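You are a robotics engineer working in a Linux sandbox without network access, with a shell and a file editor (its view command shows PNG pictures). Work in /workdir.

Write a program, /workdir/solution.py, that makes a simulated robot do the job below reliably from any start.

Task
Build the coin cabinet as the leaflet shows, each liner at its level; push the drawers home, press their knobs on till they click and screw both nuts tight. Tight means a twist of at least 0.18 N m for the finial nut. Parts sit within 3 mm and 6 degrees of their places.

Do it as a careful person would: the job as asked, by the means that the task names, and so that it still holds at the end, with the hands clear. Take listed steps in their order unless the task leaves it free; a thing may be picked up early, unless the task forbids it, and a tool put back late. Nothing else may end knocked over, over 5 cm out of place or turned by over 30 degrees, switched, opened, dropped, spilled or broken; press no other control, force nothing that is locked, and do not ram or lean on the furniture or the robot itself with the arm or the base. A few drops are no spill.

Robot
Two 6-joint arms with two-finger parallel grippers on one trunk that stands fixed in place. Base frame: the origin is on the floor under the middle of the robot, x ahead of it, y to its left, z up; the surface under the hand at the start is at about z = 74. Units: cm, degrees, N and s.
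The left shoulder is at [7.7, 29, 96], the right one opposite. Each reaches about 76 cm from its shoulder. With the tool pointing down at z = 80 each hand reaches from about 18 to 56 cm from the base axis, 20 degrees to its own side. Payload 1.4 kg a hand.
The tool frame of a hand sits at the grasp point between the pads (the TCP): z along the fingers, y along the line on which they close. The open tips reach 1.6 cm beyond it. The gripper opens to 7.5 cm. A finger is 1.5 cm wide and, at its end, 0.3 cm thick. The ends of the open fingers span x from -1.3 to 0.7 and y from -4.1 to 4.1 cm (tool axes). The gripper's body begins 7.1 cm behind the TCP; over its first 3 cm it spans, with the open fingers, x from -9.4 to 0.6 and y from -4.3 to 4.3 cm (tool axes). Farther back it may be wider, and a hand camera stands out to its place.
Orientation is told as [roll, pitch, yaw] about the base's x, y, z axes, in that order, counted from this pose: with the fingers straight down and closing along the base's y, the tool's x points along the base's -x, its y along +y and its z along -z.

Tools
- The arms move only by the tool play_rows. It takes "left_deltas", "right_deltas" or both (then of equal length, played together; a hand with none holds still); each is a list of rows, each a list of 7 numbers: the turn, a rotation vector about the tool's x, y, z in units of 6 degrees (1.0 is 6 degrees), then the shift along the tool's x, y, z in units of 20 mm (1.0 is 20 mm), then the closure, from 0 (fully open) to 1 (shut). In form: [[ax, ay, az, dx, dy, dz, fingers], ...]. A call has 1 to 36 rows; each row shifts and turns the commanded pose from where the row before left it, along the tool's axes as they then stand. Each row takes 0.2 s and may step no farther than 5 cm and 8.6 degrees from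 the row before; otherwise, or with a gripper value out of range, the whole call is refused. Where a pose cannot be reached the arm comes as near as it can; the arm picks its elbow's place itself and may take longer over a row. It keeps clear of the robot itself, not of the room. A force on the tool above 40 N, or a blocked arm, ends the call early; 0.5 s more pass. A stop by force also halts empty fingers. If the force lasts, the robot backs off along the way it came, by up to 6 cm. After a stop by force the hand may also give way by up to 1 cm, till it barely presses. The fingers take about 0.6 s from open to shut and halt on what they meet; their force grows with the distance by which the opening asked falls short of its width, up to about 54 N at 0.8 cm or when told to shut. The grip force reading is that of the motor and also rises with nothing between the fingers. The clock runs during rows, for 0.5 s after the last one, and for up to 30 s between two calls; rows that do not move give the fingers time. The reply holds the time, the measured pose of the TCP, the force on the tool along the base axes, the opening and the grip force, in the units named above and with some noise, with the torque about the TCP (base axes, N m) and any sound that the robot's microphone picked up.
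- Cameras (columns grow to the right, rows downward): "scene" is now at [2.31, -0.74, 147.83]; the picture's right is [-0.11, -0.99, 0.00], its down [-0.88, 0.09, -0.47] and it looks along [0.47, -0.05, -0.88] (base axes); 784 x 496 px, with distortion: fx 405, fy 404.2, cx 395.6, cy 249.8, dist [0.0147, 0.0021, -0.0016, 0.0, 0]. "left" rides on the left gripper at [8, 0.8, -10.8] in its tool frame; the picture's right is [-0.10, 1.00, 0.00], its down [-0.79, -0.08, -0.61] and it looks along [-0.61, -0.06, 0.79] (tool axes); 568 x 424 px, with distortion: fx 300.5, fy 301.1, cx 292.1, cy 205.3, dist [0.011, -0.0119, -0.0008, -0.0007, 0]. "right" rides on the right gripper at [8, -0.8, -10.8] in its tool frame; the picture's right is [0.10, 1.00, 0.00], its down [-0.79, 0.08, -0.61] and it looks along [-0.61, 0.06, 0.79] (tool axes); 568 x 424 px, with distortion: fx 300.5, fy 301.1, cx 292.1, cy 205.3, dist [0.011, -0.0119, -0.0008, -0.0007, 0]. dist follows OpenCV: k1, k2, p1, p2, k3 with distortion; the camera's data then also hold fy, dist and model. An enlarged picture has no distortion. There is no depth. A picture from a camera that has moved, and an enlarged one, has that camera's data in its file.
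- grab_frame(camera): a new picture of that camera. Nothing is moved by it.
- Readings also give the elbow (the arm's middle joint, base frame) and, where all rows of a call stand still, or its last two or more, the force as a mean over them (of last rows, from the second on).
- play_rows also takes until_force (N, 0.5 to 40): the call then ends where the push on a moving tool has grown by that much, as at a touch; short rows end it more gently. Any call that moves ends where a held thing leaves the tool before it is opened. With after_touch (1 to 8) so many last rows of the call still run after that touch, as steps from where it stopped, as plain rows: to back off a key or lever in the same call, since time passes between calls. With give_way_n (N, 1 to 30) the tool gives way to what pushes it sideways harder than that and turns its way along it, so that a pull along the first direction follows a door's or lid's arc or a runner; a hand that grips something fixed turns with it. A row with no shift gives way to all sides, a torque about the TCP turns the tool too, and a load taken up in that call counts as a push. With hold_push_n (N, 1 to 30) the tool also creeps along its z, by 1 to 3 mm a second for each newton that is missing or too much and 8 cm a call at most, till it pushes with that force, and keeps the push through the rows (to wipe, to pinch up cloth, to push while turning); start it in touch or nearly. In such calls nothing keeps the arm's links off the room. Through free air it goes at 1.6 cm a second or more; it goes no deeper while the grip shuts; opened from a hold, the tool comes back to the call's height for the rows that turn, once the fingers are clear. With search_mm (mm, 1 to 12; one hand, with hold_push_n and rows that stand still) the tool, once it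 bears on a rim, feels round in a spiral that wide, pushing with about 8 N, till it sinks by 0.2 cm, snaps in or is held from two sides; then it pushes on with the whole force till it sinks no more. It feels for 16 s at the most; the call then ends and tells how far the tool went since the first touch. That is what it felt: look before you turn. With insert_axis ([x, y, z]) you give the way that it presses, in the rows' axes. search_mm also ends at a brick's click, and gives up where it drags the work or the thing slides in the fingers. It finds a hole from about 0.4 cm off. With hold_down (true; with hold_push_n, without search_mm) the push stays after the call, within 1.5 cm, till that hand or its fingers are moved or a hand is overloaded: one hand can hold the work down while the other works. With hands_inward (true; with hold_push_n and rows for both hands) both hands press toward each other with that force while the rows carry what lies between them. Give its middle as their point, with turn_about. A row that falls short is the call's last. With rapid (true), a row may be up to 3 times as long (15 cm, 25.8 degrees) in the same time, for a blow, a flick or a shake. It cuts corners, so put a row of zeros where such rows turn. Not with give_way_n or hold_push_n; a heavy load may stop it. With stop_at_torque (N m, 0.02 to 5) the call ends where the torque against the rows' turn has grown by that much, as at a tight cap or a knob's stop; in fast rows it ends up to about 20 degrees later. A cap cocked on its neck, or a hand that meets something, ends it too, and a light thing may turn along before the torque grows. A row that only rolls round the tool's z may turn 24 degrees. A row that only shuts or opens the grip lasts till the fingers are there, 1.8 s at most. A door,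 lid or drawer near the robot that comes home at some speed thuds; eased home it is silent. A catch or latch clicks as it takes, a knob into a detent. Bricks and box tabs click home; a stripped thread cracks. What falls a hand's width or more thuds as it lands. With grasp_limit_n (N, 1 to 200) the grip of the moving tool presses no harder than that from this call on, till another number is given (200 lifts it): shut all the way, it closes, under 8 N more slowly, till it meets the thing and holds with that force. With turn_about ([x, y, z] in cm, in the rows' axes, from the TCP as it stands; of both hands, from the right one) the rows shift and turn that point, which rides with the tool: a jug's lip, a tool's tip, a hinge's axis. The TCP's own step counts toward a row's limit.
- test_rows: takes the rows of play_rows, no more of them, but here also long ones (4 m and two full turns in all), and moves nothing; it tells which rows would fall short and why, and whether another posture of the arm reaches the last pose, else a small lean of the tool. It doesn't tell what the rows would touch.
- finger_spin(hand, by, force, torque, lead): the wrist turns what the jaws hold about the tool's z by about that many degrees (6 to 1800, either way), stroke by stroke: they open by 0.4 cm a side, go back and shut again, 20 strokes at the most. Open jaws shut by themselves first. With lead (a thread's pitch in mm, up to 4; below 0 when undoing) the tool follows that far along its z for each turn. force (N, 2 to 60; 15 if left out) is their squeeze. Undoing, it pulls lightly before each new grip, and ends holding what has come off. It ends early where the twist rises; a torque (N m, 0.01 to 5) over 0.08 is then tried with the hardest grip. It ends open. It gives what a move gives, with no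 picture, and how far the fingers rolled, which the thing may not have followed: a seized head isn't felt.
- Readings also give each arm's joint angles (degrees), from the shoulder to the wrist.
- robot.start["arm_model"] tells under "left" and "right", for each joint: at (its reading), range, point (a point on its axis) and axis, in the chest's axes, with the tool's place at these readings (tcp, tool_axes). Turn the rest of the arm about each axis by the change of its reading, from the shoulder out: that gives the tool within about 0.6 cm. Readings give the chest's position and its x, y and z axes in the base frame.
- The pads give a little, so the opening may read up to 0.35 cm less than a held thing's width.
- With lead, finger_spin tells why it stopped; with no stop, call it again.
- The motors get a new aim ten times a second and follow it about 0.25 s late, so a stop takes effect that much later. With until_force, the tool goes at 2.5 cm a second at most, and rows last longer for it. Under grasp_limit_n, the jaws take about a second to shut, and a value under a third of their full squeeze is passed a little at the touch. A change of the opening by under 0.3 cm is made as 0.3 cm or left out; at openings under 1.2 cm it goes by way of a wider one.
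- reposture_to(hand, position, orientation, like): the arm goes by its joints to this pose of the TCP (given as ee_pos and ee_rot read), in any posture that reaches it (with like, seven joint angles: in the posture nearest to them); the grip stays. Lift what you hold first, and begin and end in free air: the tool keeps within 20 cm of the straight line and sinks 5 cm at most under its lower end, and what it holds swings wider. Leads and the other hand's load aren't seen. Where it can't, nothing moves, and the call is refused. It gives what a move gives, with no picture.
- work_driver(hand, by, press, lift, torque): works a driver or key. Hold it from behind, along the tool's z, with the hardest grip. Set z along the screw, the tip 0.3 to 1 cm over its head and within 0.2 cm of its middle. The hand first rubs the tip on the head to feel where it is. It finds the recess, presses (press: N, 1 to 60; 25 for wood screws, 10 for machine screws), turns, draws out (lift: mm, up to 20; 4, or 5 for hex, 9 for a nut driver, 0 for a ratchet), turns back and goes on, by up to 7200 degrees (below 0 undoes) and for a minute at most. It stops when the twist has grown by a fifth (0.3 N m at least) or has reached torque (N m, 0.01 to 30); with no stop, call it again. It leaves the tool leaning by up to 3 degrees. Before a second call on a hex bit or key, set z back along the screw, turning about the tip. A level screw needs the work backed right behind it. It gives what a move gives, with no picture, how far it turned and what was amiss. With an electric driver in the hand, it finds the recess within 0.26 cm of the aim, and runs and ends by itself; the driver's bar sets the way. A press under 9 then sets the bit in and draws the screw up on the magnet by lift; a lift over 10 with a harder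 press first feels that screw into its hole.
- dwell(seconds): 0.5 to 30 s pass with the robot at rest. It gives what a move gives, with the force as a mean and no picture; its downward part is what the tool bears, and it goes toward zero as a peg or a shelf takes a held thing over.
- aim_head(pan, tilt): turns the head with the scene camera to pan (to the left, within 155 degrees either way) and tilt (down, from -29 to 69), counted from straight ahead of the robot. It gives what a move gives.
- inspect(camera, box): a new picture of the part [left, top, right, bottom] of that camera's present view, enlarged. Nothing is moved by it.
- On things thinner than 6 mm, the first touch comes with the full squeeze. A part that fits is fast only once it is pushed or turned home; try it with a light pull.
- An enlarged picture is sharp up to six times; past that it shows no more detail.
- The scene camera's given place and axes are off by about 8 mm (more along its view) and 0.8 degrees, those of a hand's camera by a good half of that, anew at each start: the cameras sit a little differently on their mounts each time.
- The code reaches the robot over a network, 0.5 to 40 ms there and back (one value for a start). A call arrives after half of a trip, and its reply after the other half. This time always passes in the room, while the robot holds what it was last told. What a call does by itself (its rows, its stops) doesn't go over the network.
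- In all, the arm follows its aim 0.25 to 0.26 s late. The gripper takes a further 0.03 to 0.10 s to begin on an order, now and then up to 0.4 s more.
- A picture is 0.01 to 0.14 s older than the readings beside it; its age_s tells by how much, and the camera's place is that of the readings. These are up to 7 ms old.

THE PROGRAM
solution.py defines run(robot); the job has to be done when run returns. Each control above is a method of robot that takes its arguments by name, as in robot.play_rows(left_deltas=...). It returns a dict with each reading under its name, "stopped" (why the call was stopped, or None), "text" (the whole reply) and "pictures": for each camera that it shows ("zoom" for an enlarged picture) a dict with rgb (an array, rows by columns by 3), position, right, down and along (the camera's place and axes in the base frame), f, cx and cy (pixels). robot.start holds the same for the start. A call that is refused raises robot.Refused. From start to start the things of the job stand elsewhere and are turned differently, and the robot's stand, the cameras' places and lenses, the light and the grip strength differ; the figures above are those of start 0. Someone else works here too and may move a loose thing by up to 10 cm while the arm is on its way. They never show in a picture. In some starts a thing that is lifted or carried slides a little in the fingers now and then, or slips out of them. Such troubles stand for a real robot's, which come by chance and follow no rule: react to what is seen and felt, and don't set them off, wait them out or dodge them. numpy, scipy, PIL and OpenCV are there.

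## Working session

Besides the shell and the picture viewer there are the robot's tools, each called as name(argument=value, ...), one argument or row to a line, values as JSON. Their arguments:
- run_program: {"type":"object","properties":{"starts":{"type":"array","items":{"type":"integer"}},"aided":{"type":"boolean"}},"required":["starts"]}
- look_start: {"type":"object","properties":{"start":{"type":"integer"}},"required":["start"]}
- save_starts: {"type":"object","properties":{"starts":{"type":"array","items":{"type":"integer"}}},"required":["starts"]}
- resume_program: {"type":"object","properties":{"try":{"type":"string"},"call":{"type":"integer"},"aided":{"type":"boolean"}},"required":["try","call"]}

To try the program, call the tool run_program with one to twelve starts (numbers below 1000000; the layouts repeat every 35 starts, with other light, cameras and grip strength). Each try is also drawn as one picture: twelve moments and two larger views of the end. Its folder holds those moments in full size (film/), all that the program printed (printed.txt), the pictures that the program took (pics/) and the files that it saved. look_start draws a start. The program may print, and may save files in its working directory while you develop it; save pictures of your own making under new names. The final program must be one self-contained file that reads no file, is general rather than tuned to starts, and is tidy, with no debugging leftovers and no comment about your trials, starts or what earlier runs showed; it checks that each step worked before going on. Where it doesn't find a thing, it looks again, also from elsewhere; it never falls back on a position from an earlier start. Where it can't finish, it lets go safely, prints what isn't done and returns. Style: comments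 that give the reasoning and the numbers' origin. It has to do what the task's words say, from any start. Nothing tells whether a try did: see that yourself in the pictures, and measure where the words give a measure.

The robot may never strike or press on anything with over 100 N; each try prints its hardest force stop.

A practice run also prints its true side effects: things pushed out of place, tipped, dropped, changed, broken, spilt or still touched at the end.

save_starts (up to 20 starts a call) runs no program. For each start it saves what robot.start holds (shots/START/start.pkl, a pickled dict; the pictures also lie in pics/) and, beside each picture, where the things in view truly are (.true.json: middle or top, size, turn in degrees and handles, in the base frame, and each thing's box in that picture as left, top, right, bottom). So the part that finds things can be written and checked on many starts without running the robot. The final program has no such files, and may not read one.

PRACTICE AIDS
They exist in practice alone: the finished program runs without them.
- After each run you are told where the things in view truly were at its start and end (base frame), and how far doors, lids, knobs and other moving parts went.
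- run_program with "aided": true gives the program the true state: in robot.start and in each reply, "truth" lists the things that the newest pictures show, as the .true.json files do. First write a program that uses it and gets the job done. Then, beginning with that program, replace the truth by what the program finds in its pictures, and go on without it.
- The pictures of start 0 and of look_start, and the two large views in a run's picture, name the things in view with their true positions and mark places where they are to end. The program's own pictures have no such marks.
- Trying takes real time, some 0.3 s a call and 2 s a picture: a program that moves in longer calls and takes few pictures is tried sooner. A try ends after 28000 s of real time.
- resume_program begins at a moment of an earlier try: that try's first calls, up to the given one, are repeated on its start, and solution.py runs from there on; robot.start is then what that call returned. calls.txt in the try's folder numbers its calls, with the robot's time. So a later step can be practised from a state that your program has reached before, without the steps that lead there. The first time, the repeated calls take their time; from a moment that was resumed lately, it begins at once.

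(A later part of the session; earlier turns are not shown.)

```bash
cd /workdir; cat src/h_bench.py
```

```text
# ---------------------------------------------------------------------------
# The bench: what lies where, kept up to date by looking
# ---------------------------------------------------------------------------
class Part(Body):
    way_out = None      # how to draw it out of a seat in which it has stuck
    doubted = False     # a close look has not shown it where it should be
    clicked = False

    def __init__(self, kind, name=None):
        super().__init__(name or kind, SHAPES[kind])
        self.kind, self.found = kind, False

    @property
    def middle(self):
        return at(self.world, self.shape.corners.mean(0))


def lying(x, y, z, yaw):
    """The pose of a knob that lies on the level z, its pin pointing along yaw."""
    return flat_pose(x, y, z + 0.9, yaw) @ pose((0.55, 0, 0), rot(EY, -90))


def resting(shift, angle):
    """The doubt in the pose of a thing that stands flat on something."""
    return spread((shift, shift, 0.04), (0.3, 0.3, angle))


# The trays have places for these kinds: the tray, then x, y, z and turn on it.
SIDE_HOLDERS = ('left tray', [(10.0, y, TRAY_HEIGHT, yaw) for y in both(9) for yaw in both(90)])
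HOLDERS = {'left side': SIDE_HOLDERS, 'right side': SIDE_HOLDERS, 'back': ('left tray', [(15.2, 0, TRAY_HEIGHT, 0)]),
           'drawer': ('left tray', [(x, y, TRAY_HEIGHT, 0) for x in (-15.5, -3.1) for y in both(7.5)]),
           'top': ('right tray', [(10.8, 7.2, TOP_REST, 0)]), 'board': ('right tray', [(15.25, -9.54, TRAY_HEIGHT, 0)])}
KNOWN, ON_TABLE = resting(0.1, 0.4), spread((0.1, 0.1, 0.005), (0.03, 0.03, 0.4))
SEEN = 0.7      # the share of its visible outline that a part must show to count as being there


class Bench:
    def __init__(self, robot):
        self.robot = robot
        self.arms = self.left, self.right = Arm(robot, 'left', 1), Arm(robot, 'right', -1)
        self.left.other, self.right.other = self.right, self.left
        self.head, self.wide, self.order = Body('head camera', T=camera_pose(robot.start['pictures']['scene'])), None, None
        self.holders, self.homes, self.between, self.views = [], {}, None, []
        self.trays = {kind: Part(kind) for kind in ('left tray', 'right tray')}
        self.plinth, self.back, self.top, self.board = (Part(kind) for kind in ('plinth', 'back', 'top', 'board'))
        self.sides = [Part('left side'), Part('right side')]
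        self.liners = {colour: Part(colour, colour + ' liner') for colour in WELL_RADII}
        self.drawers, self.knobs, self.nuts = ([Part(kind, f'{kind} {i + 1}') for i in range(n)]
                                               for kind, n in (('drawer', 4), ('knob', 4), ('nut', 2)))
        self.parts = [*self.liners.values(), self.top, self.plinth, *self.sides, self.back, *self.drawers,
                      self.board, *self.nuts, *self.knobs]
        self.fixtures = {'table': Body('table', slab((0, 120), both(100), (TABLE_Z - 10, TABLE_Z))),
                         'plate': Body('plate', slab(*PLATE)), 'mast': Body('mast', slab(*MAST))}

    def things(self, *but):
        """All that stands on the table and whose place is known."""
        return [p for p in [*self.trays.values(), *self.parts] if all(b.found and b not in but for b in p.lineage())]

    def family(self, body):
        """The body and all that is built into it or stands on it."""
        return [body] + [p for p in self.parts if p.found and body in p.lineage()[1:]]

    def obstacles(self, *but):
        return self.things(*but) + list(self.fixtures.values())

    def level_at(self, point):
        """The height of what a thing lies on at this point: a tray or the table."""
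        for tray in self.trays.values():
            if tray.found and np.all(np.abs(at(inv(tray.T), point)[:2]) < tray.shape.hi[0, :2]):
                return TABLE_Z + TRAY_HEIGHT
        return TABLE_Z

    def head_view(self, points=None):
        if points is None:
            view = self.wide = View(self.robot.grab_frame(camera='scene')['pictures']['scene'], self.head)
        else:
            view = enlarged(self.robot, 'scene', self.wide, points)
        for arm in self.arms:
            view.cover_balls(*arm.balls())
        view.cover(corners((0, -44, PLATE[2][1]), (PLATE[0][1] + 0.3, 44, PLATE[2][1])))
        return view

    def turn_head(self, pan, tilt):
        """What is known of how the head's camera sits on its mount holds for any turn of the head."""
        before = camera_pose(self.robot.grab_frame(camera='scene')['pictures']['scene'])
        self.robot.aim_head(pan=pan, tilt=tilt)
        after = camera_pose(self.robot.grab_frame(camera='scene')['pictures']['scene'])
        self.head.T = after @ inv(before) @ self.head.T

    def overview(self):
        """The whole table, and the part within the arms' reach in twelve enlarged pieces."""
        wide = self.head_view()
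        pixels = np.clip(wide.project(corners((17, -56, 75), (72, 58, 88)))[0], 0, wide.size)
        columns, rows = (np.linspace(lo, hi, n + 1) for lo, hi, n in zip(pixels.min(0), pixels.max(0), (4, 3)))
        return Overview([wide] + [self.head_view(wide.on_level(corners(lo, hi), TABLE_Z)) for lo, hi in (
            ((columns[i], rows[j]), (columns[i + 1], rows[j + 1])) for i in range(4) for j in range(3))])

    def spot(self, part, starts, overview, doubt=(0.4, 4), enough=SEEN):
        """Fit the part from each of the poses and keep the best fit, if it is good enough."""
        others, family, best, before = self.things(part), self.family(part), None, part.T
        for T in starts:
            part.T, part.cov = T, resting(*doubt)
            outline = at(T, part.shape.corners)
            if len({self.level_at(corner) for corner in outline}) > 1:
                # It may lean on a tray's edge.
                part.cov = spread((doubt[0], doubt[0], 0.35), (2, 2, doubt[1]))
            views = sorted(overview.views[1:] or overview.views, key=lambda v: -v.shows(v.project(outline)[0]).sum())
            views = overview.views[:1] if part in self.trays.values() else views[:2]
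            share, count = support(fit(views, family, [part], others + family), family)
            crowded = any(np.linalg.norm(p.middle - part.middle) < 1.4 + 3 * (p.kind == part.kind == 'drawer') for p in others)
            log('   spot', part.name, part.T[:3, 3], round(yaw_of(part.T)), round(share, 2), count, crowded)  #DBG
            if share > enough and count >= 12 and not crowded and overview.coloured(part):
                # Each sample that finds no edge outweighs three that do.
                merit = count * (1 - 3 * (1 - share) / share)
                if best is None or merit > best[0]:
                    best = (merit, part.T)
                    part.share = share  #DBG
        part.found = best is not None
        part.T, part.cov = best[1] if best else before, part.cov * 0.1 + KNOWN
        return part.found

    def search(self, part, overview):
        """Look for a flat or upright part: first in its holder, then anywhere."""
        near = None
        if part.kind in HOLDERS and self.trays[HOLDERS[part.kind][0]].found:
            tray, places = HOLDERS[part.kind]
            starts = [self.trays[tray].T @ flat_pose(*place) for place in places]
            # The drawers are alike and are numbered as they lie; the sides' holders are compared.
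            groups = [[T] for T in starts] if part.kind == 'drawer' else [starts]
            if any(self.spot(part, group, overview, (0.15, 1.5)) for group in groups):
                return True
            near = (starts[0][:3, 3], 32)
        yaws = np.arange(0, 360 if part.kind in ('top', 'drawer') else 180, 5)
        for count in (4, 12):
            starts = []
            for T in overview.guesses(part.kind, TABLE_Z + 0.4, yaws, count, near):
                # The guess lies right in the picture; slide it along its ray onto what it stands on.
                face = at(T, FACES[part.kind][0] * EZ)
                rise = self.level_at(at(T, part.shape.corners.mean(0))) - T[2, 3]
                starts.append(shifted(T, (face - overview.eye) * rise / (face - overview.eye)[2]))
            if part.kind in ('left side', 'right side', 'board'):
                starts += [T @ flat_pose(0, 0, 0, 180) for T in starts]
            if self.spot(part, starts, overview):
                return True
        return False

    def search_brass(self, overview):
        """Explain the patches of brass by the nuts and knobs that are still missing."""
        level = TABLE_Z + 1.6
        mask = overview.brass(level, [p for p in self.things() if p not in self.trays.values()])
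        holders = [self.trays['right tray'].T @ pose((x, y, TRAY_HEIGHT + 0.68)) for x, y in KNOB_HOLDERS]
        while missing := [p for p in self.nuts + self.knobs if not p.found]:
            _, most, _, (j, i) = cv2.minMaxLoc(cv2.GaussianBlur(mask, (0, 0), 7))
            if most < 0.45:
                return
            ray = np.r_[MAP_CORNER + np.array([i, j]) * MAP_STEP, level] - overview.eye
            foot = self.level_at(overview.eye + ray)
            x, y, _ = overview.eye + ray * (foot + 1.0 - overview.eye[2]) / ray[2]
            options = [('nut', flat_pose(x, y, foot, 0))] + [('knob', lying(x, y, foot, yaw)) for yaw in range(0, 360, 15)]
            options += [('knob', T) for T in holders if math.hypot(T[0, 3] - x, T[1, 3] - y) < 0.8]
            ranked = []
            for kind, T in options:
                probe = Body(kind, SHAPES[kind], T)
                # Where a holder explains the patch about as well, the knob stands in it.
                ranked.append((overview.explain(mask, level, probe) + 0.04 * (kind == 'knob' and T[2, 2] > 0.9), probe))
            ranked.sort(key=lambda entry: -entry[0])
            best, probe = ranked[0]
            log('  brass', round(x, 1), round(y, 1), [(p.name, '%.2f' % a, p.T[:3, 2].round(1)) for a, p in ranked[:3]])  #DBG
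            part = next((p for p in missing if p.kind == probe.name), None)
            starts = [p.T for agreement, p in ranked[:5] if p.name == probe.name and agreement > best - 0.04]
            if part and best > 0.55 and self.spot(part, starts, overview, (0.05, 4), 0.4):
                patch = overview.silhouette(part, level, np.zeros(2), MAP_SIZE)
                mask[cv2.dilate(patch, np.ones((5, 5))) > 0] = 0
            else:
                cv2.circle(mask, (j, i), 10, 0, -1)

    def calibrate(self, views, seen):
        """The parts' known sizes and levels tell the true height and tilt of the head's camera."""
        self.head.cov = spread((0.01, 0.01, 1.2), (0.8, 0.8, 0.01))
        for part in seen:
            part.cov = part.cov + spread((1.5, 1.5, 0), (0, 0, 1))
        fit(views, seen, [self.head] + seen, seen, [])
        self.head.cov = spread(0.15, 0.1)
        for part in seen:
            part.cov = KNOWN
        log('calibrated', gap(self.head.T, self.head_given) * (1, 1, 1, 57, 57, 57))  #DBG

    def find_trays(self, overview):
        """The trays, which have to be known first. The liners and the top show where the right one is."""
        kit = [*self.liners.values(), self.top]
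        for part in kit:
            foot = TABLE_Z + (TOP_REST if part is self.top else TRAY_HEIGHT)
            part.T = overview.guesses(part.kind, foot, np.arange(0, 360 if part is self.top else 180, 5), 1)[0]
            part.cov = spread((0.3, 0.3, 0.3), (0.5, 0.5, 2))
        for views in (overview.views[:1], overview.views[1:]):
            self.calibrate(views, kit)
        overview = Overview(overview.views)
        near = (np.mean([p.middle for p in kit], 0), 15)
        for tray in reversed(self.trays.values()):
            self.spot(tray, overview.guesses(tray.kind, TABLE_Z, np.arange(-4, 5), 6, near), overview, (0.4, 1), 0.35)
            # The left tray stands level with the right one.
            near = (at(tray.T, (0, 56.5, 0)), 3)
        for tray in self.trays.values():
            self.holders.append(Body('holders', Shape(), parent=tray))
            for lo, hi in zip(tray.shape.lo[1:], tray.shape.hi[1:]):
                self.holders[-1].shape.solid(*zip(lo, hi))
        return overview

    def note_trays(self):
        """Remember where the trays belong. The wall is 34.5 cm to the right of the right one's middle;
        it gets 2.5 cm more, since the wrist is bulkier sideways than its balls."""
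        self.homes = {tray: tray.T for tray in self.trays.values()}
        left, right = self.homes.values()
        self.between = nudged(left, gap(right, left) / 2)
        self.fixtures['wall'] = Body('wall', slab(both(70), (-60, -32), (0, 100)), right)

    def read_leaflet(self, overview):
        quad = sheet_corners(overview.views[0], overview.table)
        if quad is None:
            return
        right, left = overview.views[0].on_level(quad[2:], TABLE_Z)
        across = unit(left - right)
        T = pose((left + right) / 2, np.c_[np.cross(across, EZ), across, EZ] @ rot(EY, SHEET_LEAN))
        self.fixtures['leaflet'] = Body('leaflet', slab((-0.8, 8), both(SHEET[0] / 2 + 1), (0, SHEET[1] + 1)), T)
        points = overview.eye + 80 * overview.views[0].rays(quad)
        view = self.head_view(points)
        self.order = liner_order(view, view.project(points)[0])

    def faces_front(self, part, plate, view):
        """Whether brass shows at this point of the part's front; None if that face is out of sight."""
        point, eye = at(part.world, [plate]), view.camera.world[:3, 3]
        pixel = view.project(point)[0]
        if unit(eye - point[0]) @ part.world[:3, 0] > -0.12 or hidden(point, eye, self.things(part))[0] or not view.shows(pixel)[0]:
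            return None
        spots = view.project(at(part.world, plate + np.linspace(-1.8, 1.8, 19)[:, None] * EY))[0]
        # Mahogany is much redder than it is green; brass is not.
        return np.median(log_colour(view.sample(view.rgb, spots))[..., 0]) < 0.52

    def orient_plinth(self):
        """Turn the plinth's frame so that its brass plate is in front. Returns whether that could be seen."""
        view = self.head_view(at(self.plinth.T, corners((-7, -9, 0), (7, 9, 2))))
        for _ in range(2):
            brass = self.faces_front(self.plinth, np.array([-6.68, 0, 0.86]), view)
            if not brass:
                self.plinth.T = self.plinth.T @ flat_pose(0, 0, 0, 180)
            if brass is not None:
                return True
        return False

    def in_sight(self, part, view):
        """Whether most of the part's upper side is in the picture, and behind no arm and no other thing."""
        lo, hi = (f(at(part.world, part.shape.corners), 0) for f in (np.min, np.max))
        points = lo + (hi - lo) * [(x, y, 1) for x in (0.2, 0.5, 0.8) for y in (0.2, 0.5, 0.8)]
        return np.mean(view.shows(view.project(points)[0]) & ~hidden(points, view.camera.world[:3, 3], self.things(part))) > 0.7

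    def find_cabinet(self, overview):
        """Once something stands on the plinth it is looked for as a whole, and stays an obstacle in any case."""
        T = self.plinth.T
        grid = [flat_pose(x, y, 0, yaw) for x in range(-10, 11, 4) for y in range(-10, 11, 4) for yaw in (-20, 0, 20)]
        for starts, doubt in (([T], (0.2, 2)), ([T], (1.2, 8)), ([T @ G for G in grid], (1.5, 8))):
            seen = self.spot(self.plinth, starts, overview if len(starts) == 1 else Overview(overview.views[:1]), doubt)
            self.plinth.found = True
            if seen:
                self.plinth.T = flat_pose(*self.plinth.T[:2, 3], TABLE_Z, yaw_of(self.plinth.T))
                return
        raise Trouble('the cabinet is not seen')

    def survey(self, overview):
        """Check that the loose parts are where they were last seen, and search for those that are not."""
        first = not all(tray.found for tray in self.trays.values())
        if first:
            self.head_given = self.head.T.copy()  #DBG
            overview = self.find_trays(overview)
        if self.order is None:
            self.read_leaflet(overview)
        for part in self.parts:
            if part is self.plinth and len(self.family(part)) > 1:
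                self.find_cabinet(overview)
            elif part.found and part.parent is None and (part.doubted or self.in_sight(part, overview.views[0])):
                part.doubted = False
                if not self.spot(part, [part.T], overview, (0.2, 2), 0.55):
                    self.spot(part, [part.T], overview, (1.2, 8))
        for part in self.parts:
            if not part.found and part.kind in FACES:
                self.search(part, overview)
        if first:
            self.calibrate(overview.views[1:], self.things())
            self.note_trays()
            overview = Overview(overview.views)
        self.search_brass(overview)

    def look(self, arms, focus, head=None, close=None):
        """Measure the bodies in focus, a dict of their doubts, and the hands' poses with them.

        head and close are points round which the head's and the hands' cameras add an enlarged picture.
        Returns whether all the bodies were seen about where they were expected.
        """
        self.views = []
        for arm in arms:
            self.views += [arm.view()] + ([] if close is None else [arm.view(close)])
        if head is not None:
            self.views.append(self.head_view(head))
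        return self.measure(arms, focus)

    def measure(self, arms, focus, enough=0.5):
        """Lay the shapes over the last pictures one by one, then make one scene of what was matched."""
        dump(self, arms, self.views, focus)  #DBG
        things, middle = self.things(), at(arms[0].tool.T, (-3, 0, 3)) if arms else self.plinth.middle
        # The things around steady the hands' poses. What is built into something else moves with it.
        around = [p for p in things if p not in focus and not isinstance(p.shape, Turned)
                  and all(arm in arms or arm.tool not in p.lineage() for arm in self.arms)]
        around.sort(key=lambda p: box_distance(at(inv(p.world), [middle]), *(b[None] for b in p.shape.bounds))[0, 0])
        # The nearest that show at all are taken, and those that show most in each picture.
        counts = np.array([[Trace(view, p, things, 0).count for p in around] for view in self.views])
        chosen = [*np.flatnonzero(counts.sum(0) > 10)[:6], *(k for row in counts for k in np.argsort(-row)[:2] if row[k] > 10)]
        around = [around[k] for k in dict.fromkeys(chosen)]
        seen, tools = list(focus) + around, [arm.tool for arm in arms]
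        free = list(dict.fromkeys([*tools, *focus, *(p.lineage()[-1] for p in seen), self.head]))
        slopes = [arm.expect() for arm in arms]
        doubts = {body: body.cov for body in focus}
        for body, doubt in focus.items():
            body.cov = doubt
        start, tries = [b.T for b in free], []
        standing = [p for p in seen if p.lineage()[-1] not in tools]
        # A tray's outline is faint and the plinth's is often hidden, so what stands on them counts with them.
        groups = [seen] + [self.family(b) if b is self.plinth or b in self.trays.values() else [b] for b in focus]
        # A search can take one edge of a thin part for the other, so it has to prove itself against none.
        for views, wide in ((self.views, True), (self.views, False), (self.views[::-1], True)):
            set_poses(free, start)
            traces = []
            for view in views:
                eye = view.camera.lineage()[-1]
                searches = [(standing, [eye])] + [([p for p in seen if b in p.lineage()], [
                    b] + [t for t in tools if t is not eye and t in b.lineage()]) for b in focus]
                for t in fit([view], seen, free, things, searches * wide):
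                    t.commit()
                    traces.append(t)
            refine(traces, free, start, (40, 15, 6, 3, 2, 2))
            tries.append((np.array([support(traces, group)[0] for group in groups]), [b.T for b in free]))
            if tries[-1][0].min() > 0.87:
                break
        set_poses(free, max(tries, key=lambda entry: np.log(entry[0] + 0.05).sum())[1])
        traces = fit(self.views, seen, free, things, [], start)
        good = all(share > enough and count >= 12 for share, count in (support(traces, group) for group in groups))
        log(' look', snap(self.views, seen, things), good, [round(float(e[0].mean()), 2) for e in tries], *[f'{a.name} {gap(a.tool.T, T) * (1, 1, 1, 57, 57, 57)}' for a, T in zip(arms, start)], *[f'\n      {b.name} {gap(b.T, start[free.index(b)]) * (1, 1, 1, 57, 57, 57)} ' + ' '.join('%.2f/%d' % support([t for t in traces if t.view is v], [b]) for v in self.views) for b in focus], '|', *['%d' % (100 * support(traces, [p])[0]) for p in around])  #DBG
        for body, doubt in doubts.items():
            body.cov = doubt if not good else ON_TABLE if body is self.plinth else KNOWN
        if good:
            for arm, J in zip(arms, slopes):
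                arm.learn(J)
        else:
            set_poses(free, start)
        return good
```

```bash
cd /workdir; cat src/i_grips.py
```

```text
# ---------------------------------------------------------------------------
# Ways to hold each part, and the choice of arm, grip and, if need be, a place to change grip
# ---------------------------------------------------------------------------
SPARE = 0.4         # the least gap between an opened finger and the part
PANELS = {'left side': 1.2, 'right side': 1.2, 'back': 3.0, 'board': 1.8}    # cm that clear their holders


class Grip:
    """The tool's pose in a part's frame, the width between the fingers, and how much it is disliked.

    back is how far the hand draws back along its fingers to be well clear of the part. A grip that is
    not firm will do to move a part, but not to fit it.
    """

    def __init__(self, T, width, cost, back=2.8, firm=True):
        self.T, self.width, self.cost, self.back, self.firm = T, width, cost, back, firm


def drawn_back(T, distance):
    """One tool pose or many, drawn back along the fingers."""
    return shifted(T, -np.asarray(distance)[..., None] * T[..., :3, 2])


def pinches(tips, across, tilts, width, cost=0.0, down=-EZ, firm=True):
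    """Grips that close along across and reach down to one of the tips, leaning by the tilts."""
    grips = []
    for tip, tilt, y in itertools.product(tips, tilts, (across, -across)):
        z = rot(across, tilt) @ down
        # A leaning finger reaches the tip with its lower corner, 0.72 cm from its middle.
        end = tip + 0.72 * np.clip(tilt / 30, -1, 1) * np.cross(across, z)
        T = pose(end - FINGERTIP * z, np.c_[np.cross(y, z), y, z])
        grips.append(Grip(T, width, cost + 0.3 * (tilt / 60) ** 2, firm=firm))
    return grips


def grip_table():
    leans, fine = range(-75, 76, 15), range(-60, 61, 5)
    # A side is held above its upper rail, the drawer's front above the liner.
    side = pinches([(x, 0, 9.5) for x in (-3.5, -1, 2)], EY, leans, 1.32)
    liner = pinches([(0, 0, 0.85)], EX, leans[1:-1], 0.42)
    table = {
        'left side': side, 'right side': side,
        'back': pinches([(0, y, 9.6) for y in (-3, -1.5, 0, 1.5, 3)], EX, fine, 0.5),
        'drawer': [g for y in (-3.7, -2, 0, 2, 3.7) for g in pinches([(0.395, y, 1.15)], EX, leans[1:-1], 0.79, 0.03 * abs(y))]
        + pinches([(9.33, 0, 0.6)], EX, leans[2:-2], 0.48, 0.8)
        + pinches([(x, y, 0.6) for x in (4, 7) for y in both(5.475)], EY, leans[2:-2], 0.51, 0.8),
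        'top': pinches([(-0.83, 0, 1.45)], EX, leans[1:-1], 3.86) + pinches([(-0.83, 0, 1.45)], EY, leans[1:-1], 5.92, 0.1),
        'board': pinches([(0, y, 2.3) for y in (-2.5, 0, 2.5)], EX, fine, 0.6),
        # At the end of its reach the hand lies so flat that its camera leaves only the nut's upper part to hold.
        'nut': pinches([(0, 0, 0.35)], EY, (-45, -30, 0, 30, 45), NUT_WIDTH)
        + pinches([(-0.3, 0, 0.75)], EY, (49, 53), NUT_WIDTH, 1, firm=False),
        # A knob is taken from the side at which it may lie uppermost.
        # One that lies in a tight place may be taken barely below its middle, or by its two ends.
        'knob': pinches([(-0.62, 0, 1.25)], EY, (-15, 0, 15), 1.8, down=-EX)
        + pinches([(-0.62, 0, 1.5)], EY, (-55, -50, -45, -40, -35, -25), 1.8, down=-EX)
        + pinches([(-0.15, 0, 1.0)], EY, (-30, -15, 0, 15, 30), 1.8, 1.5, -EX, False)
        + pinches([(x, 0, 0.55) for x in (-0.62, -0.15)], EZ, (0,), 2.5, 2, -EX, False),
        **dict.fromkeys(WELL_RADII, liner)}
    backs = np.arange(2.8, 7, 0.5)
    for kind, grips in table.items():
        def room(grip, opening, distances):
            balls = hand_balls(opening)
            T = np.array([drawn_back(grip.T, d) for d in distances])
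            return clearance(placed(balls, T), balls[:, 3], [Body(kind, SHAPES[kind])])

        # Drop the grips for which the hand would run into the part itself, or takes long to get clear of it.
        table[kind] = []
        for grip in grips:
            clear = room(grip, 0, backs) > 0.7
            if clear.any() and (kind in ('nut', 'knob') or room(grip, grip.width + 2 * SPARE, (0, 1, 2)).min() > 0.1):
                grip.back = backs[clear.argmax()]
                table[kind].append(grip)
    return table


def hooks(kind):
    """Grips that reach forward over the top edge of an upright panel, to pull it along by."""
    lo, hi = SHAPES[kind].bounds
    grips = []
    for y, tilt, lean, roll, facing in itertools.product(
            (-2.5, 0, 2.5), (15, 25, 35), (-40, -20, 0, 20, 40), both(90), (0, 180)):
        R = rot(EZ, facing) @ rot(EY, 180 - tilt) @ rot(EZ, roll) @ rot(EY, lean)
        # The pads meet the panel with their tips on one face and at its top edge on the other.
        width = (hi[0] - lo[0]) / math.cos(math.radians(tilt)) + 1.5 * math.sin(math.radians(tilt))
        grips.append(Grip(pose((0, y, hi[2] - 0.8) - 0.8 * R[:, 2], R), width, tilt / 30 + abs(lean) / 60 + abs(y) / 8))
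    return grips


def pokes():
    """Ways to touch a face that looks along -x with the shut fingers' tips, in the frame of the point touched."""
    grips = []
    for dip, heading, roll in itertools.product(range(15, 91, 15), range(-45, 46, 15), range(0, 360, 90)):
        R = rot(EZ, heading) @ rot(EY, 90 + dip) @ rot(EZ, roll)
        tips = corners((-0.8, -0.3, FINGERTIP), (0.65, 0.3, FINGERTIP)) @ R.T
        foremost = tips[tips[:, 0] > tips[:, 0].max() - 0.01].mean(0)
        # The hand's camera should be in front of the face, to see it.
        blind = R[0] @ (8, 0, -10.8) - foremost[0] > -2
        grips.append(Grip(pose(-foremost, R), 0, abs(heading) / 40 + 0.3 * (roll % 180 > 0) + 2 * blind))
    return grips


def spinners():
    """Grips for turning a nut. The grasp point lies beside the wrist's axis, so a small lean keeps the wrist
    more still. The nut lies well inside the pads, since at their straight edge it would be squeezed out."""
    return [pinches([(0, 0, 0.35)], EY, (tilt,), NUT_WIDTH)[0].T @ pose((0.35, 0, 0)) for tilt in (-8, 0, -16, 8)]


def twins(kind):
    """The turns about its own z after which a part of this kind looks the same."""
    count = 24 if kind in ('nut', 'knob') else 2 if kind == 'back' or kind in WELL_RADII else 1
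    return [flat_pose(0, 0, 0, 360 * i / count) for i in range(count)]


class Stop:
    """A pose in which a part is taken or left, the way out of it (cm, base axes), and its cost.

    twin is the turn of the part that it stands for; short, at a seat, is how far from home the part is left.
    """

    def __init__(self, T, out, cost=0.0, twin=None, short=None):
        self.T, self.out, self.cost, self.twin, self.short = T, np.asarray(out, float), cost, twin, short


def ease(arm, stops, grips, bodies=None, most=300, wary=False):
    """How well the arm can serve each stop with each grip: 0 at best, -inf if not at all.

    Without bodies only the joints are judged. With them, the most promising pairs are also checked
    for room: on the way in with the part, and on the way out with opened fingers. The other arm
    is taken to make way, unless wary.
    """
    T = np.array([s.T for s in stops])[:, None] @ np.array([g.T for g in grips])
    out = np.array([s.out for s in stops])[:, None]
    back = np.array([g.back for g in grips])
    keys = [drawn_back(T, back * k) for k in (0, 0.5, 1)] + [shifted(T, out * k) for k in (0.3, 0.65, 1)]
    q, slack = arm.backward(np.stack(keys, 2))
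    slack = np.where(np.abs(np.diff(q[:, :, [2, 1, 0, 3, 4, 5]], axis=2)).max((2, 3)) < 45, slack.min(2), -1)
    score = np.where(slack > 1.5, -3 * np.exp(-slack / 5), -np.inf) - np.array([s.cost for s in stops])[:, None]
    score -= 2.5 * arm.unlucky(q).max(2)
    score[np.outer([s.short is not None for s in stops], [not g.firm for g in grips])] = -np.inf
    if bodies is None:
        return score
    # Each grip's best stops come first.
    order = np.argsort((np.argsort(np.argsort(-score, 0), 0) - 0.1 * score).ravel())[:most]
    pairs = np.array(np.unravel_index(order[np.isfinite(score.ravel()[order])], score.shape)).T
    checked = np.full(score.shape, -np.inf)
    widths = np.array([g.width for g in grips])
    for width in set(widths[pairs[:, 1]]):
        i, j = pairs[widths[pairs[:, 1]] == width].T
        room = arm.room(q[i, j].reshape(-1, 6), bodies, width + 2 * SPARE, wary=wary).reshape(-1, 6).min(1)
        checked[i, j] = np.where(room > 0.05, score[i, j] - 2 * np.exp(-room / 0.25), -np.inf)
    return checked


def pick_stops(part):
    out = PANELS.get(part.kind, 2.0) * EZ if part.way_out is None else part.way_out
    return [Stop(part.world @ S, out, twin=S) for S in twins(part.kind)]


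def best_grip(arms, stops, grips, bodies, wary=False):
    """The arm and the grip that serve all of the stops best."""
    score = np.array([ease(arm, stops, grips, bodies, 600, wary).sum(0) - [g.cost for g in grips] for arm in arms])
    if not np.isfinite(score.max()):
        raise Trouble('no hand reaches there')
    k, j = np.unravel_index(score.argmax(), score.shape)
    log('GRIP', arms[k].name, score.max(), grips[j].T[:3, 3], 'z', grips[j].T[:3, 2], 'x', grips[j].T[:3, 0])  #DBG
    return arms[k], grips[j]


class Move:
    """One carry: the arm, the grip, and the stops at its two ends."""

    def __init__(self, arm, grip, start, end, score):
        self.arm, self.grip, self.start, self.end, self.score = arm, grip, start, end, score


def best_move(arms, grips, starts, ends, bodies, spots):
    """The best carry from one of the starts to one of the ends, or the first of two by way of a spot.

    The bodies are in the way; spots() lists free places on the table.
    """
    dislike = np.array([g.cost for g in grips])
    take = {arm: ease(arm, starts, grips, bodies) - dislike for arm in arms}
    leave = {arm: ease(arm, ends, grips, bodies) for arm in arms}
    moves = []
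    for arm in arms:
        total = take[arm].max(0) + leave[arm].max(0)
        j = total.argmax()
        moves.append(Move(arm, grips[j], starts[take[arm][:, j].argmax()], ends[leave[arm][:, j].argmax()], total[j]))
    # A change of grip costs about as much as a joint right at its limit.
    detour = 3.0
    if max(m.score for m in moves) < -detour - 1 and (places := spots()):
        def totals(stops, obstacles):
            """Per stop the score of the best pair of carries, and the arm and grip of the first."""
            first, second = np.full((2, len(stops), len(arms), len(grips)), -np.inf)
            for k, arm in enumerate(arms):
                before, after = take[arm].max(0), leave[arm].max(0) - dislike
                used = np.flatnonzero(np.isfinite(np.maximum(before, after)))
                if len(used):
                    there = ease(arm, stops, [grips[j] for j in used], obstacles, 500)
                    first[:, k, used], second[:, k, used] = before[used] + there, after[used] + there
            first, second = first.reshape(len(stops), -1), second.reshape(len(stops), -1)
            return first.max(1) + second.max(1) - detour, first.argmax(1)

        rough = totals(places, None)[0]
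        ranked = [places[i] for i in np.argsort(-rough) if np.isfinite(rough[i])]
        for batch in [ranked[:24]] + [ranked[24 + k::max(8, len(ranked) // 24)] for k in range(8)]:
            if batch:
                total, first = totals(batch, bodies)
                i = total.argmax()
                k, j = divmod(first[i], len(grips))
                moves.append(Move(arms[k], grips[j], starts[take[arms[k]][:, j].argmax()], batch[i], total[i]))
                if total[i] > -detour - 2.5:
                    break
    move = max(moves, key=lambda m: m.score)
    return move if np.isfinite(move.score) else None
```

```bash
cd /workdir; sed -n 1,260p src/j_hands.py
```

```text
# ---------------------------------------------------------------------------
# Handling: taking a part, carrying it, feeding it into its seat and letting go
# ---------------------------------------------------------------------------
PARK = np.array([10.0, -30, 95, 80, 0, 0])     # the hand is high, close in and out of the head's view
NUDGED = spread((0.15, 0.15, 0.005), (0.03, 0.03, 0.7))      # the doubt in a thing that may have been touched
# The pads fix a held part's place across the fingers; it may slide and swivel between them.
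IN_HAND, SLID = spread((0.25, 0.08, 0.25), (0.7, 2.5, 0.7)), spread((0.9, 0.1, 0.9), (1, 10, 1))


class Seat:
    """Where a part goes, and how.

    where() gives its pose from what was last seen of the hosts, a dict of their doubts. It comes in
    against out, a direction in that pose's frame, and meets something that has to fit at each
    of the gates (cm from home). It is let go at one of the shorts (cm from home), after it has
    been lowered by sink.
    """

    def __init__(self, where, hosts=None, gates=(), out=EZ, shorts=(0,), air=1.0, sink=0.0):
        self.where, self.hosts, self.gates, self.out, self.shorts = where, hosts or {}, gates, out, shorts
        self.hover, self.sink = max(gates, default=0.3) + air, sink

    def pose(self, depth, twin):
        return self.where() @ pose(depth * self.out) @ twin

    def depth(self, part):
        return at(inv(self.where()), part.world[:3, 3]) @ self.out

    def outward(self):
        return self.where()[:3, :3] @ self.out

    def stops(self, kind):
        return [Stop(self.pose(short, S), self.outward() * (self.hover - short), 0.15 * short, S, short)
                for S in twins(kind) for short in self.shorts]

    def rest(self, depth, twin=np.eye(4)):
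        """The pose in which a part that is let go at this depth comes to rest."""
        return shifted(self.pose(depth, twin), -self.sink * EZ)

    def off(self, part, short=0):
        """How far the worst corner of the part lies from its place; for a round part, the worst end."""
        points = part.shape.corners * ((0, 0, 1) if isinstance(part.shape, Turned) else 1)
        places = [at(self.rest(short, S), points) for S in twins(part.kind)]
        return np.linalg.norm(places - at(part.world, points), axis=2).max(1).min()

    def takes(self, part):
        """Whether the part was seen in its place. If so, its height and tilt are the seat's from now on."""
        depth = np.clip(self.depth(part), 0, max(self.shorts) and max(self.shorts) + 0.5)
        if self.off(part, depth) > (0.6 if self.gates else 1.5):
            return False
        T = min((self.rest(depth, S) for S in twins(part.kind)), key=lambda T: apart(T, part.world)[1])
        part.move_to(nudged(T, gap(part.world, T) * (1, 1, 0, 0, 0, 1)))
        return True


class Hands(Bench):
    def __init__(self, robot):
        super().__init__(robot)
        self.grips = grip_table()

    def travel(self, arm, goal, must=True):
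        """Go to the posture through free air. Returns whether there was a way."""
        cargo = upright = None
        if arm.held:
            cargo = np.vstack([skin(p, arm.tool.T) for p in self.parts if arm.tool in p.lineage()])
            upright = arm.held.T[:3, 2] if arm.held.kind == 'drawer' else None
        way = arm.route(goal, self.obstacles(arm.tool), arm.opening, cargo, upright)
        if way is None and must:
            raise Trouble(f'the {arm.name} arm has no free way')
        if way is None:
            return False
        arm.follow(way[1:], 12 if arm.held else 18)
        log('travel', arm.name, len(way) - 1, 'legs to', arm.tool.T[:3, 3], goal.round(), 'lag', arm.aim - arm.q)  #DBG
        return True

    def park(self, arm):
        goal = PARK * (arm.side, 1, 1, 1, 1, 1)
        if np.abs(arm.q - goal).max() > 4:
            self.travel(arm, goal)

    def get_bearings(self, arm, tray):
        """The readings are some degrees off; views of the tray from well above it show by how much."""
        for yaws, lean in (((0, 20, 40), 10), ((-50, -35, -20, 50, 70), -10)):
            q, slack = arm.backward(np.array([pose((min(tray.T[0, 3] - 6, 38), np.clip(tray.T[1, 3], -34, 34), 97),
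                                                   rot(EZ, arm.side * yaw) @ rot(EY, 180 + lean)) for yaw in yaws]))
            self.travel(arm, q[(np.minimum(slack, 5) - 0.01 * np.arange(len(q)) - 5 * arm.unlucky(q)).argmax()])
            if not self.look([arm], {}):
                raise Trouble(f'the {arm.name} hand does not recognise its tray')
        log('errors', arm.errors[:6] * (1, 1, 1, 57, 57, 57), arm.errors[6:])  #DBG

    def best_opening(self, arm, part, T, grip):
        """The opening that leaves the fingers most room as they come to the pose T or leave it."""
        q, width = arm.reach([drawn_back(T, d) for d in spaced(0, grip.back, 1)]), grip.width
        bodies = self.obstacles(part) if isinstance(part.shape, Turned) else self.obstacles()
        spares = np.minimum([SPARE, 0.55, 0.7, 0.9], (FULL_OPENING - width) / 2)
        room = [min(arm.room(q, bodies, width + 2 * s, wary=False).min(), s) + 0.1 * s for s in spares]
        return width + 2 * spares[np.argmax(room)]

    def see_loose(self, arm, part):
        """Measure a part that lies before the hand."""
        around = at(part.world, corners(part.shape.bounds[0] - 1, part.shape.bounds[1] + 1))
        close = around if isinstance(part.shape, Turned) else None
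        return self.look([arm], {part: spread((0.3, 0.3, 0.05), (0.5, 0.5, 2.5))}, around, close)

    def close_on(self, arm, part, grip, hold, force=200):
        """Bring the fingers round the part, by sight, and shut them. hold() is the hand's pose for that."""
        def short(distance):
            return drawn_back(hold(), distance)

        opening = self.best_opening(arm, part, hold(), grip)
        arm.open_to(opening)
        self.travel(arm, arm.reach(short(grip.back)))
        for _ in range(3):
            if not self.see_loose(arm, part):
                part.doubted = True
                raise Trouble(f'the {part.name} is not where it was')
            far = arm.miss(short(grip.back), TIPS) > 0.8
            arm.settle(short(grip.back), within=0.2, tries=2)
            if not far:
                break
        arm.slide(short(0.4))
        arm.settle(hold(), within=0.1, tries=4)
        log(' at grip, miss', gap(arm.tool.T, hold()) * (1, 1, 1, 57, 57, 57), 'opening %.2f' % opening)  #DBG
        self.pinch(arm, part, grip, force)

    def pinch(self, arm, part, grip, force):
        opening = arm.opening
        arm.open_to(0, grasp_limit_n=force)
        log(' closed', arm.opening)  #DBG
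        if not max(grip.width - (0.4 if force == 200 else 1), grip.width / 3) < arm.opening < grip.width + 0.3:
            arm.open_to(opening)
            arm.slide(drawn_back(arm.tool.T, grip.back))
            raise Trouble(f'the fingers missed the {part.name}')

    def take(self, part, move):
        arm, grip, stop = move.arm, move.grip, move.start
        part.T = part.T @ stop.twin
        log('TAKE', part.name, arm.name, 'score %.1f' % move.score, 'tcp', grip.T[:3, 3], 'z', grip.T[:3, 2], 'x', grip.T[:3, 0], 'to', move.end.T[:3, 3], round(yaw_of(move.end.T)))  #DBG
        self.park(arm.other)
        self.close_on(arm, part, grip, lambda: part.world @ grip.T)
        part.attach(arm.tool)
        arm.held, arm.grip, part.way_out = part, grip, None
        # The pads have squared the part up; only its place along them and its swivel stay as they were.
        off = part.T @ grip.T
        part.T = pose(off[:3, 3] * (1, 0, 1), rot(EY, math.degrees(rotvec(off)[1]))) @ inv(grip.T)
        arm.slide(shifted(arm.tool.T, stop.out + 0.3 * EZ), 4)
        self.check_grip(arm)

    def play_both(self, aims):
        """Run both arms through as many aims. Returns why they were stopped, if they were."""
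        for i in range(0, len(aims[0]), 36):
            rows = {arm.name + '_deltas': arm.rows(own[i:i + 36]) for arm, own in zip(self.arms, aims)}
            if stopped := self.left.heed(self.robot.play_rows(**rows)):
                self.right.aim = self.right.q
                return stopped
        return None

    def carry_plinth(self, goal, height):
        """Lift the plinth by both rods, since it would swing round one, and set it down at the goal.

        The hands hold the rods at the height and keep their bearing; the rods roll between the pads.
        """
        plinth, lift = self.plinth, 3.5 * EZ
        midway = nudged(plinth.T, gap(goal, plinth.T) / 2)
        holds = []
        for arm in self.arms:
            rod = (0, arm.side * math.copysign(ROD_Y, midway[1, 1]), height)
            grips = [Grip(pose(R=rot(EZ, -arm.side * heading) @ rot(EY, 90 + dip)), 0.5, 0, 3.3)
                     for heading in range(10, 81, 10) for dip in (15, 30, 45)]
            stops = [Stop(pose(at(T, rod)), lift) for T in (plinth.T, midway, goal)]
            grip = best_grip([arm], stops, grips, self.obstacles(plinth))[1]
            holds.append(lambda T, rod=rod, grip=grip: pose(at(T, rod)) @ grip.T)
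            self.close_on(arm, plinth, grip, lambda: holds[-1](plinth.T))
        lags = np.zeros((2, 3))
        for way in ([plinth.T, shifted(plinth.T, lift), shifted(goal, lift)], [shifted(goal, lift), shifted(goal, -0.5 * EZ)]):
            way = [T for A, B in zip(way, way[1:]) for T in line(A, B, 0.9)]
            stopped = self.play_both([arm.reach([shifted(hold(T), lag * min(1, (i + 1) / 3)) for i, T in enumerate(way)])
                                      for arm, hold, lag in zip(self.arms, holds, lags)])
            if stopped:
                break
            # The load pulls the hands off their aims; that is made up for on the way down.
            lags[:, :2] = np.mean([(hold(way[-1]) - arm.tool.T)[:2, 3] for arm, hold in zip(self.arms, holds)], 0)
        log(' carried', *[gap(a.tool.T, h(goal)) * (1, 1, 1, 57, 57, 57) for a, h in zip(self.arms, holds)], [a.opening for a in self.arms])  #DBG
        # Where the hands have got to tells where the plinth is, also if they were stopped on the way.
        left, right = (arm.tool.T[:3, 3] for arm in self.arms)
        along = (left - right) * np.sign(midway[1, 1])
        plinth.T = flat_pose(*(left + right)[:2] / 2, TABLE_Z, math.degrees(math.atan2(-along[0], along[1])))
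        for arm in self.arms:
            if stopped:
                arm.slide(shifted(arm.tool.T, (TABLE_Z + height - arm.tool.T[2, 3]) * EZ), 3)
            arm.relax()
        for arm in self.arms:
            arm.open_to(3)
            arm.slide(drawn_back(arm.tool.T, 4))
        if not self.look(self.arms, {plinth: 9 * NUDGED}, at(plinth.T, plinth.shape.corners)):
            raise Trouble('the plinth is not seen where it was set down')

    def check_grip(self, arm):
        if not arm.holds():
            part, arm.held = arm.held, None
            part.attach(None)
            part.found = False
            raise Trouble(f'the {part.name} has slipped out of the {arm.name} hand')

    def spots(self, part, barred=()):
        """Free, level places between and on the trays where the part can wait, clear of the barred bodies."""
        frame, stops, lo, hi = self.between, [], *part.shape.bounds
        period = 180 if len(twins(part.kind)) == 2 else 360
        for x, y in itertools.product(np.arange(-16, 17, 4), np.arange(-56, 41, 4)):
            point = at(frame, (x, y, 0))
            level = self.level_at(point)
            for yaw in range(0, 360 if part.kind != 'nut' else 181, 30):
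                T = lying(*point[:2], level, yaw) if part.kind == 'knob' else \
                    flat_pose(*point[:2], level, yaw) @ pose(-(lo + hi) / 2 * (1, 1, 0))
                outline = at(T, corners(lo - 0.7, hi + 0.7))
                if all(self.level_at(c) == level for c in outline[::2]) and at(inv(frame), outline)[:, 0].min() > -20.5:
                    stops.append(Stop(T, 1.5 * EZ, 0.01 * abs(y), np.eye(4)))
        balls = skin(part, part.world)
        others = [b for b in self.obstacles(part) if b not in (self.fixtures['table'], *self.trays.values())]
        room = clearance(placed(balls, np.array([s.T for s in stops])), balls[:, 3], others + self.holders + list(barred))
        return [s for s, r in zip(stops, room) if r > 1.0]

    def set_aside(self, part, spots):
        move = self.plan(part, spots, list) if spots else None
        if move is None:
            raise Trouble(f'there is no place to set the {part.name} aside')
        self.take(part, move)
        self.set_down(move.arm, move.end)

    def best_stop(self, arm, stops):
        """The stop that the arm serves best with the grip that it has, or None."""
        score = ease(arm, stops, [Grip(inv(arm.held.T), arm.grip.width, 0, arm.grip.back)], self.obstacles(arm.tool))[:, 0]
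        return stops[score.argmax()] if np.isfinite(score.max()) else None

    def plan(self, part, ends, spots):
        return best_move(self.arms, self.grips[part.kind], pick_stops(part), ends, self.obstacles(part), spots)

    def set_down(self, arm, spot):
        self.put(arm, Seat(lambda: spot.T, out=spot.T[2, :3]), Stop(spot.T, spot.out, twin=spot.twin, short=0), None)

    def fetch(self, part, seat):
        """Get the part into a hand that can take it to the seat. Returns that arm and its stop there."""
        for _ in range(3):
            arm, spot = next((a for a in self.arms if a.held is part), None), None
            ends = seat.stops(part.kind)
            if arm is None:
                move = self.plan(part, ends, lambda: self.spots(part))
                if move is None:
                    raise Trouble(f'no hand can bring the {part.name} to its place')
                self.take(part, move)
                arm, spot = move.arm, None if move.end in ends else move.end
            if spot is None:
                end = self.best_stop(arm, seat.stops(part.kind))
                if end is not None:
                    return arm, end
                spot = self.best_stop(arm, self.spots(part))
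                if spot is None:
                    raise Trouble(f'there is no place to change the grip on the {part.name}')
            self.set_down(arm, spot)
        raise Trouble(f'no grip on the {part.name} suits its place')
```

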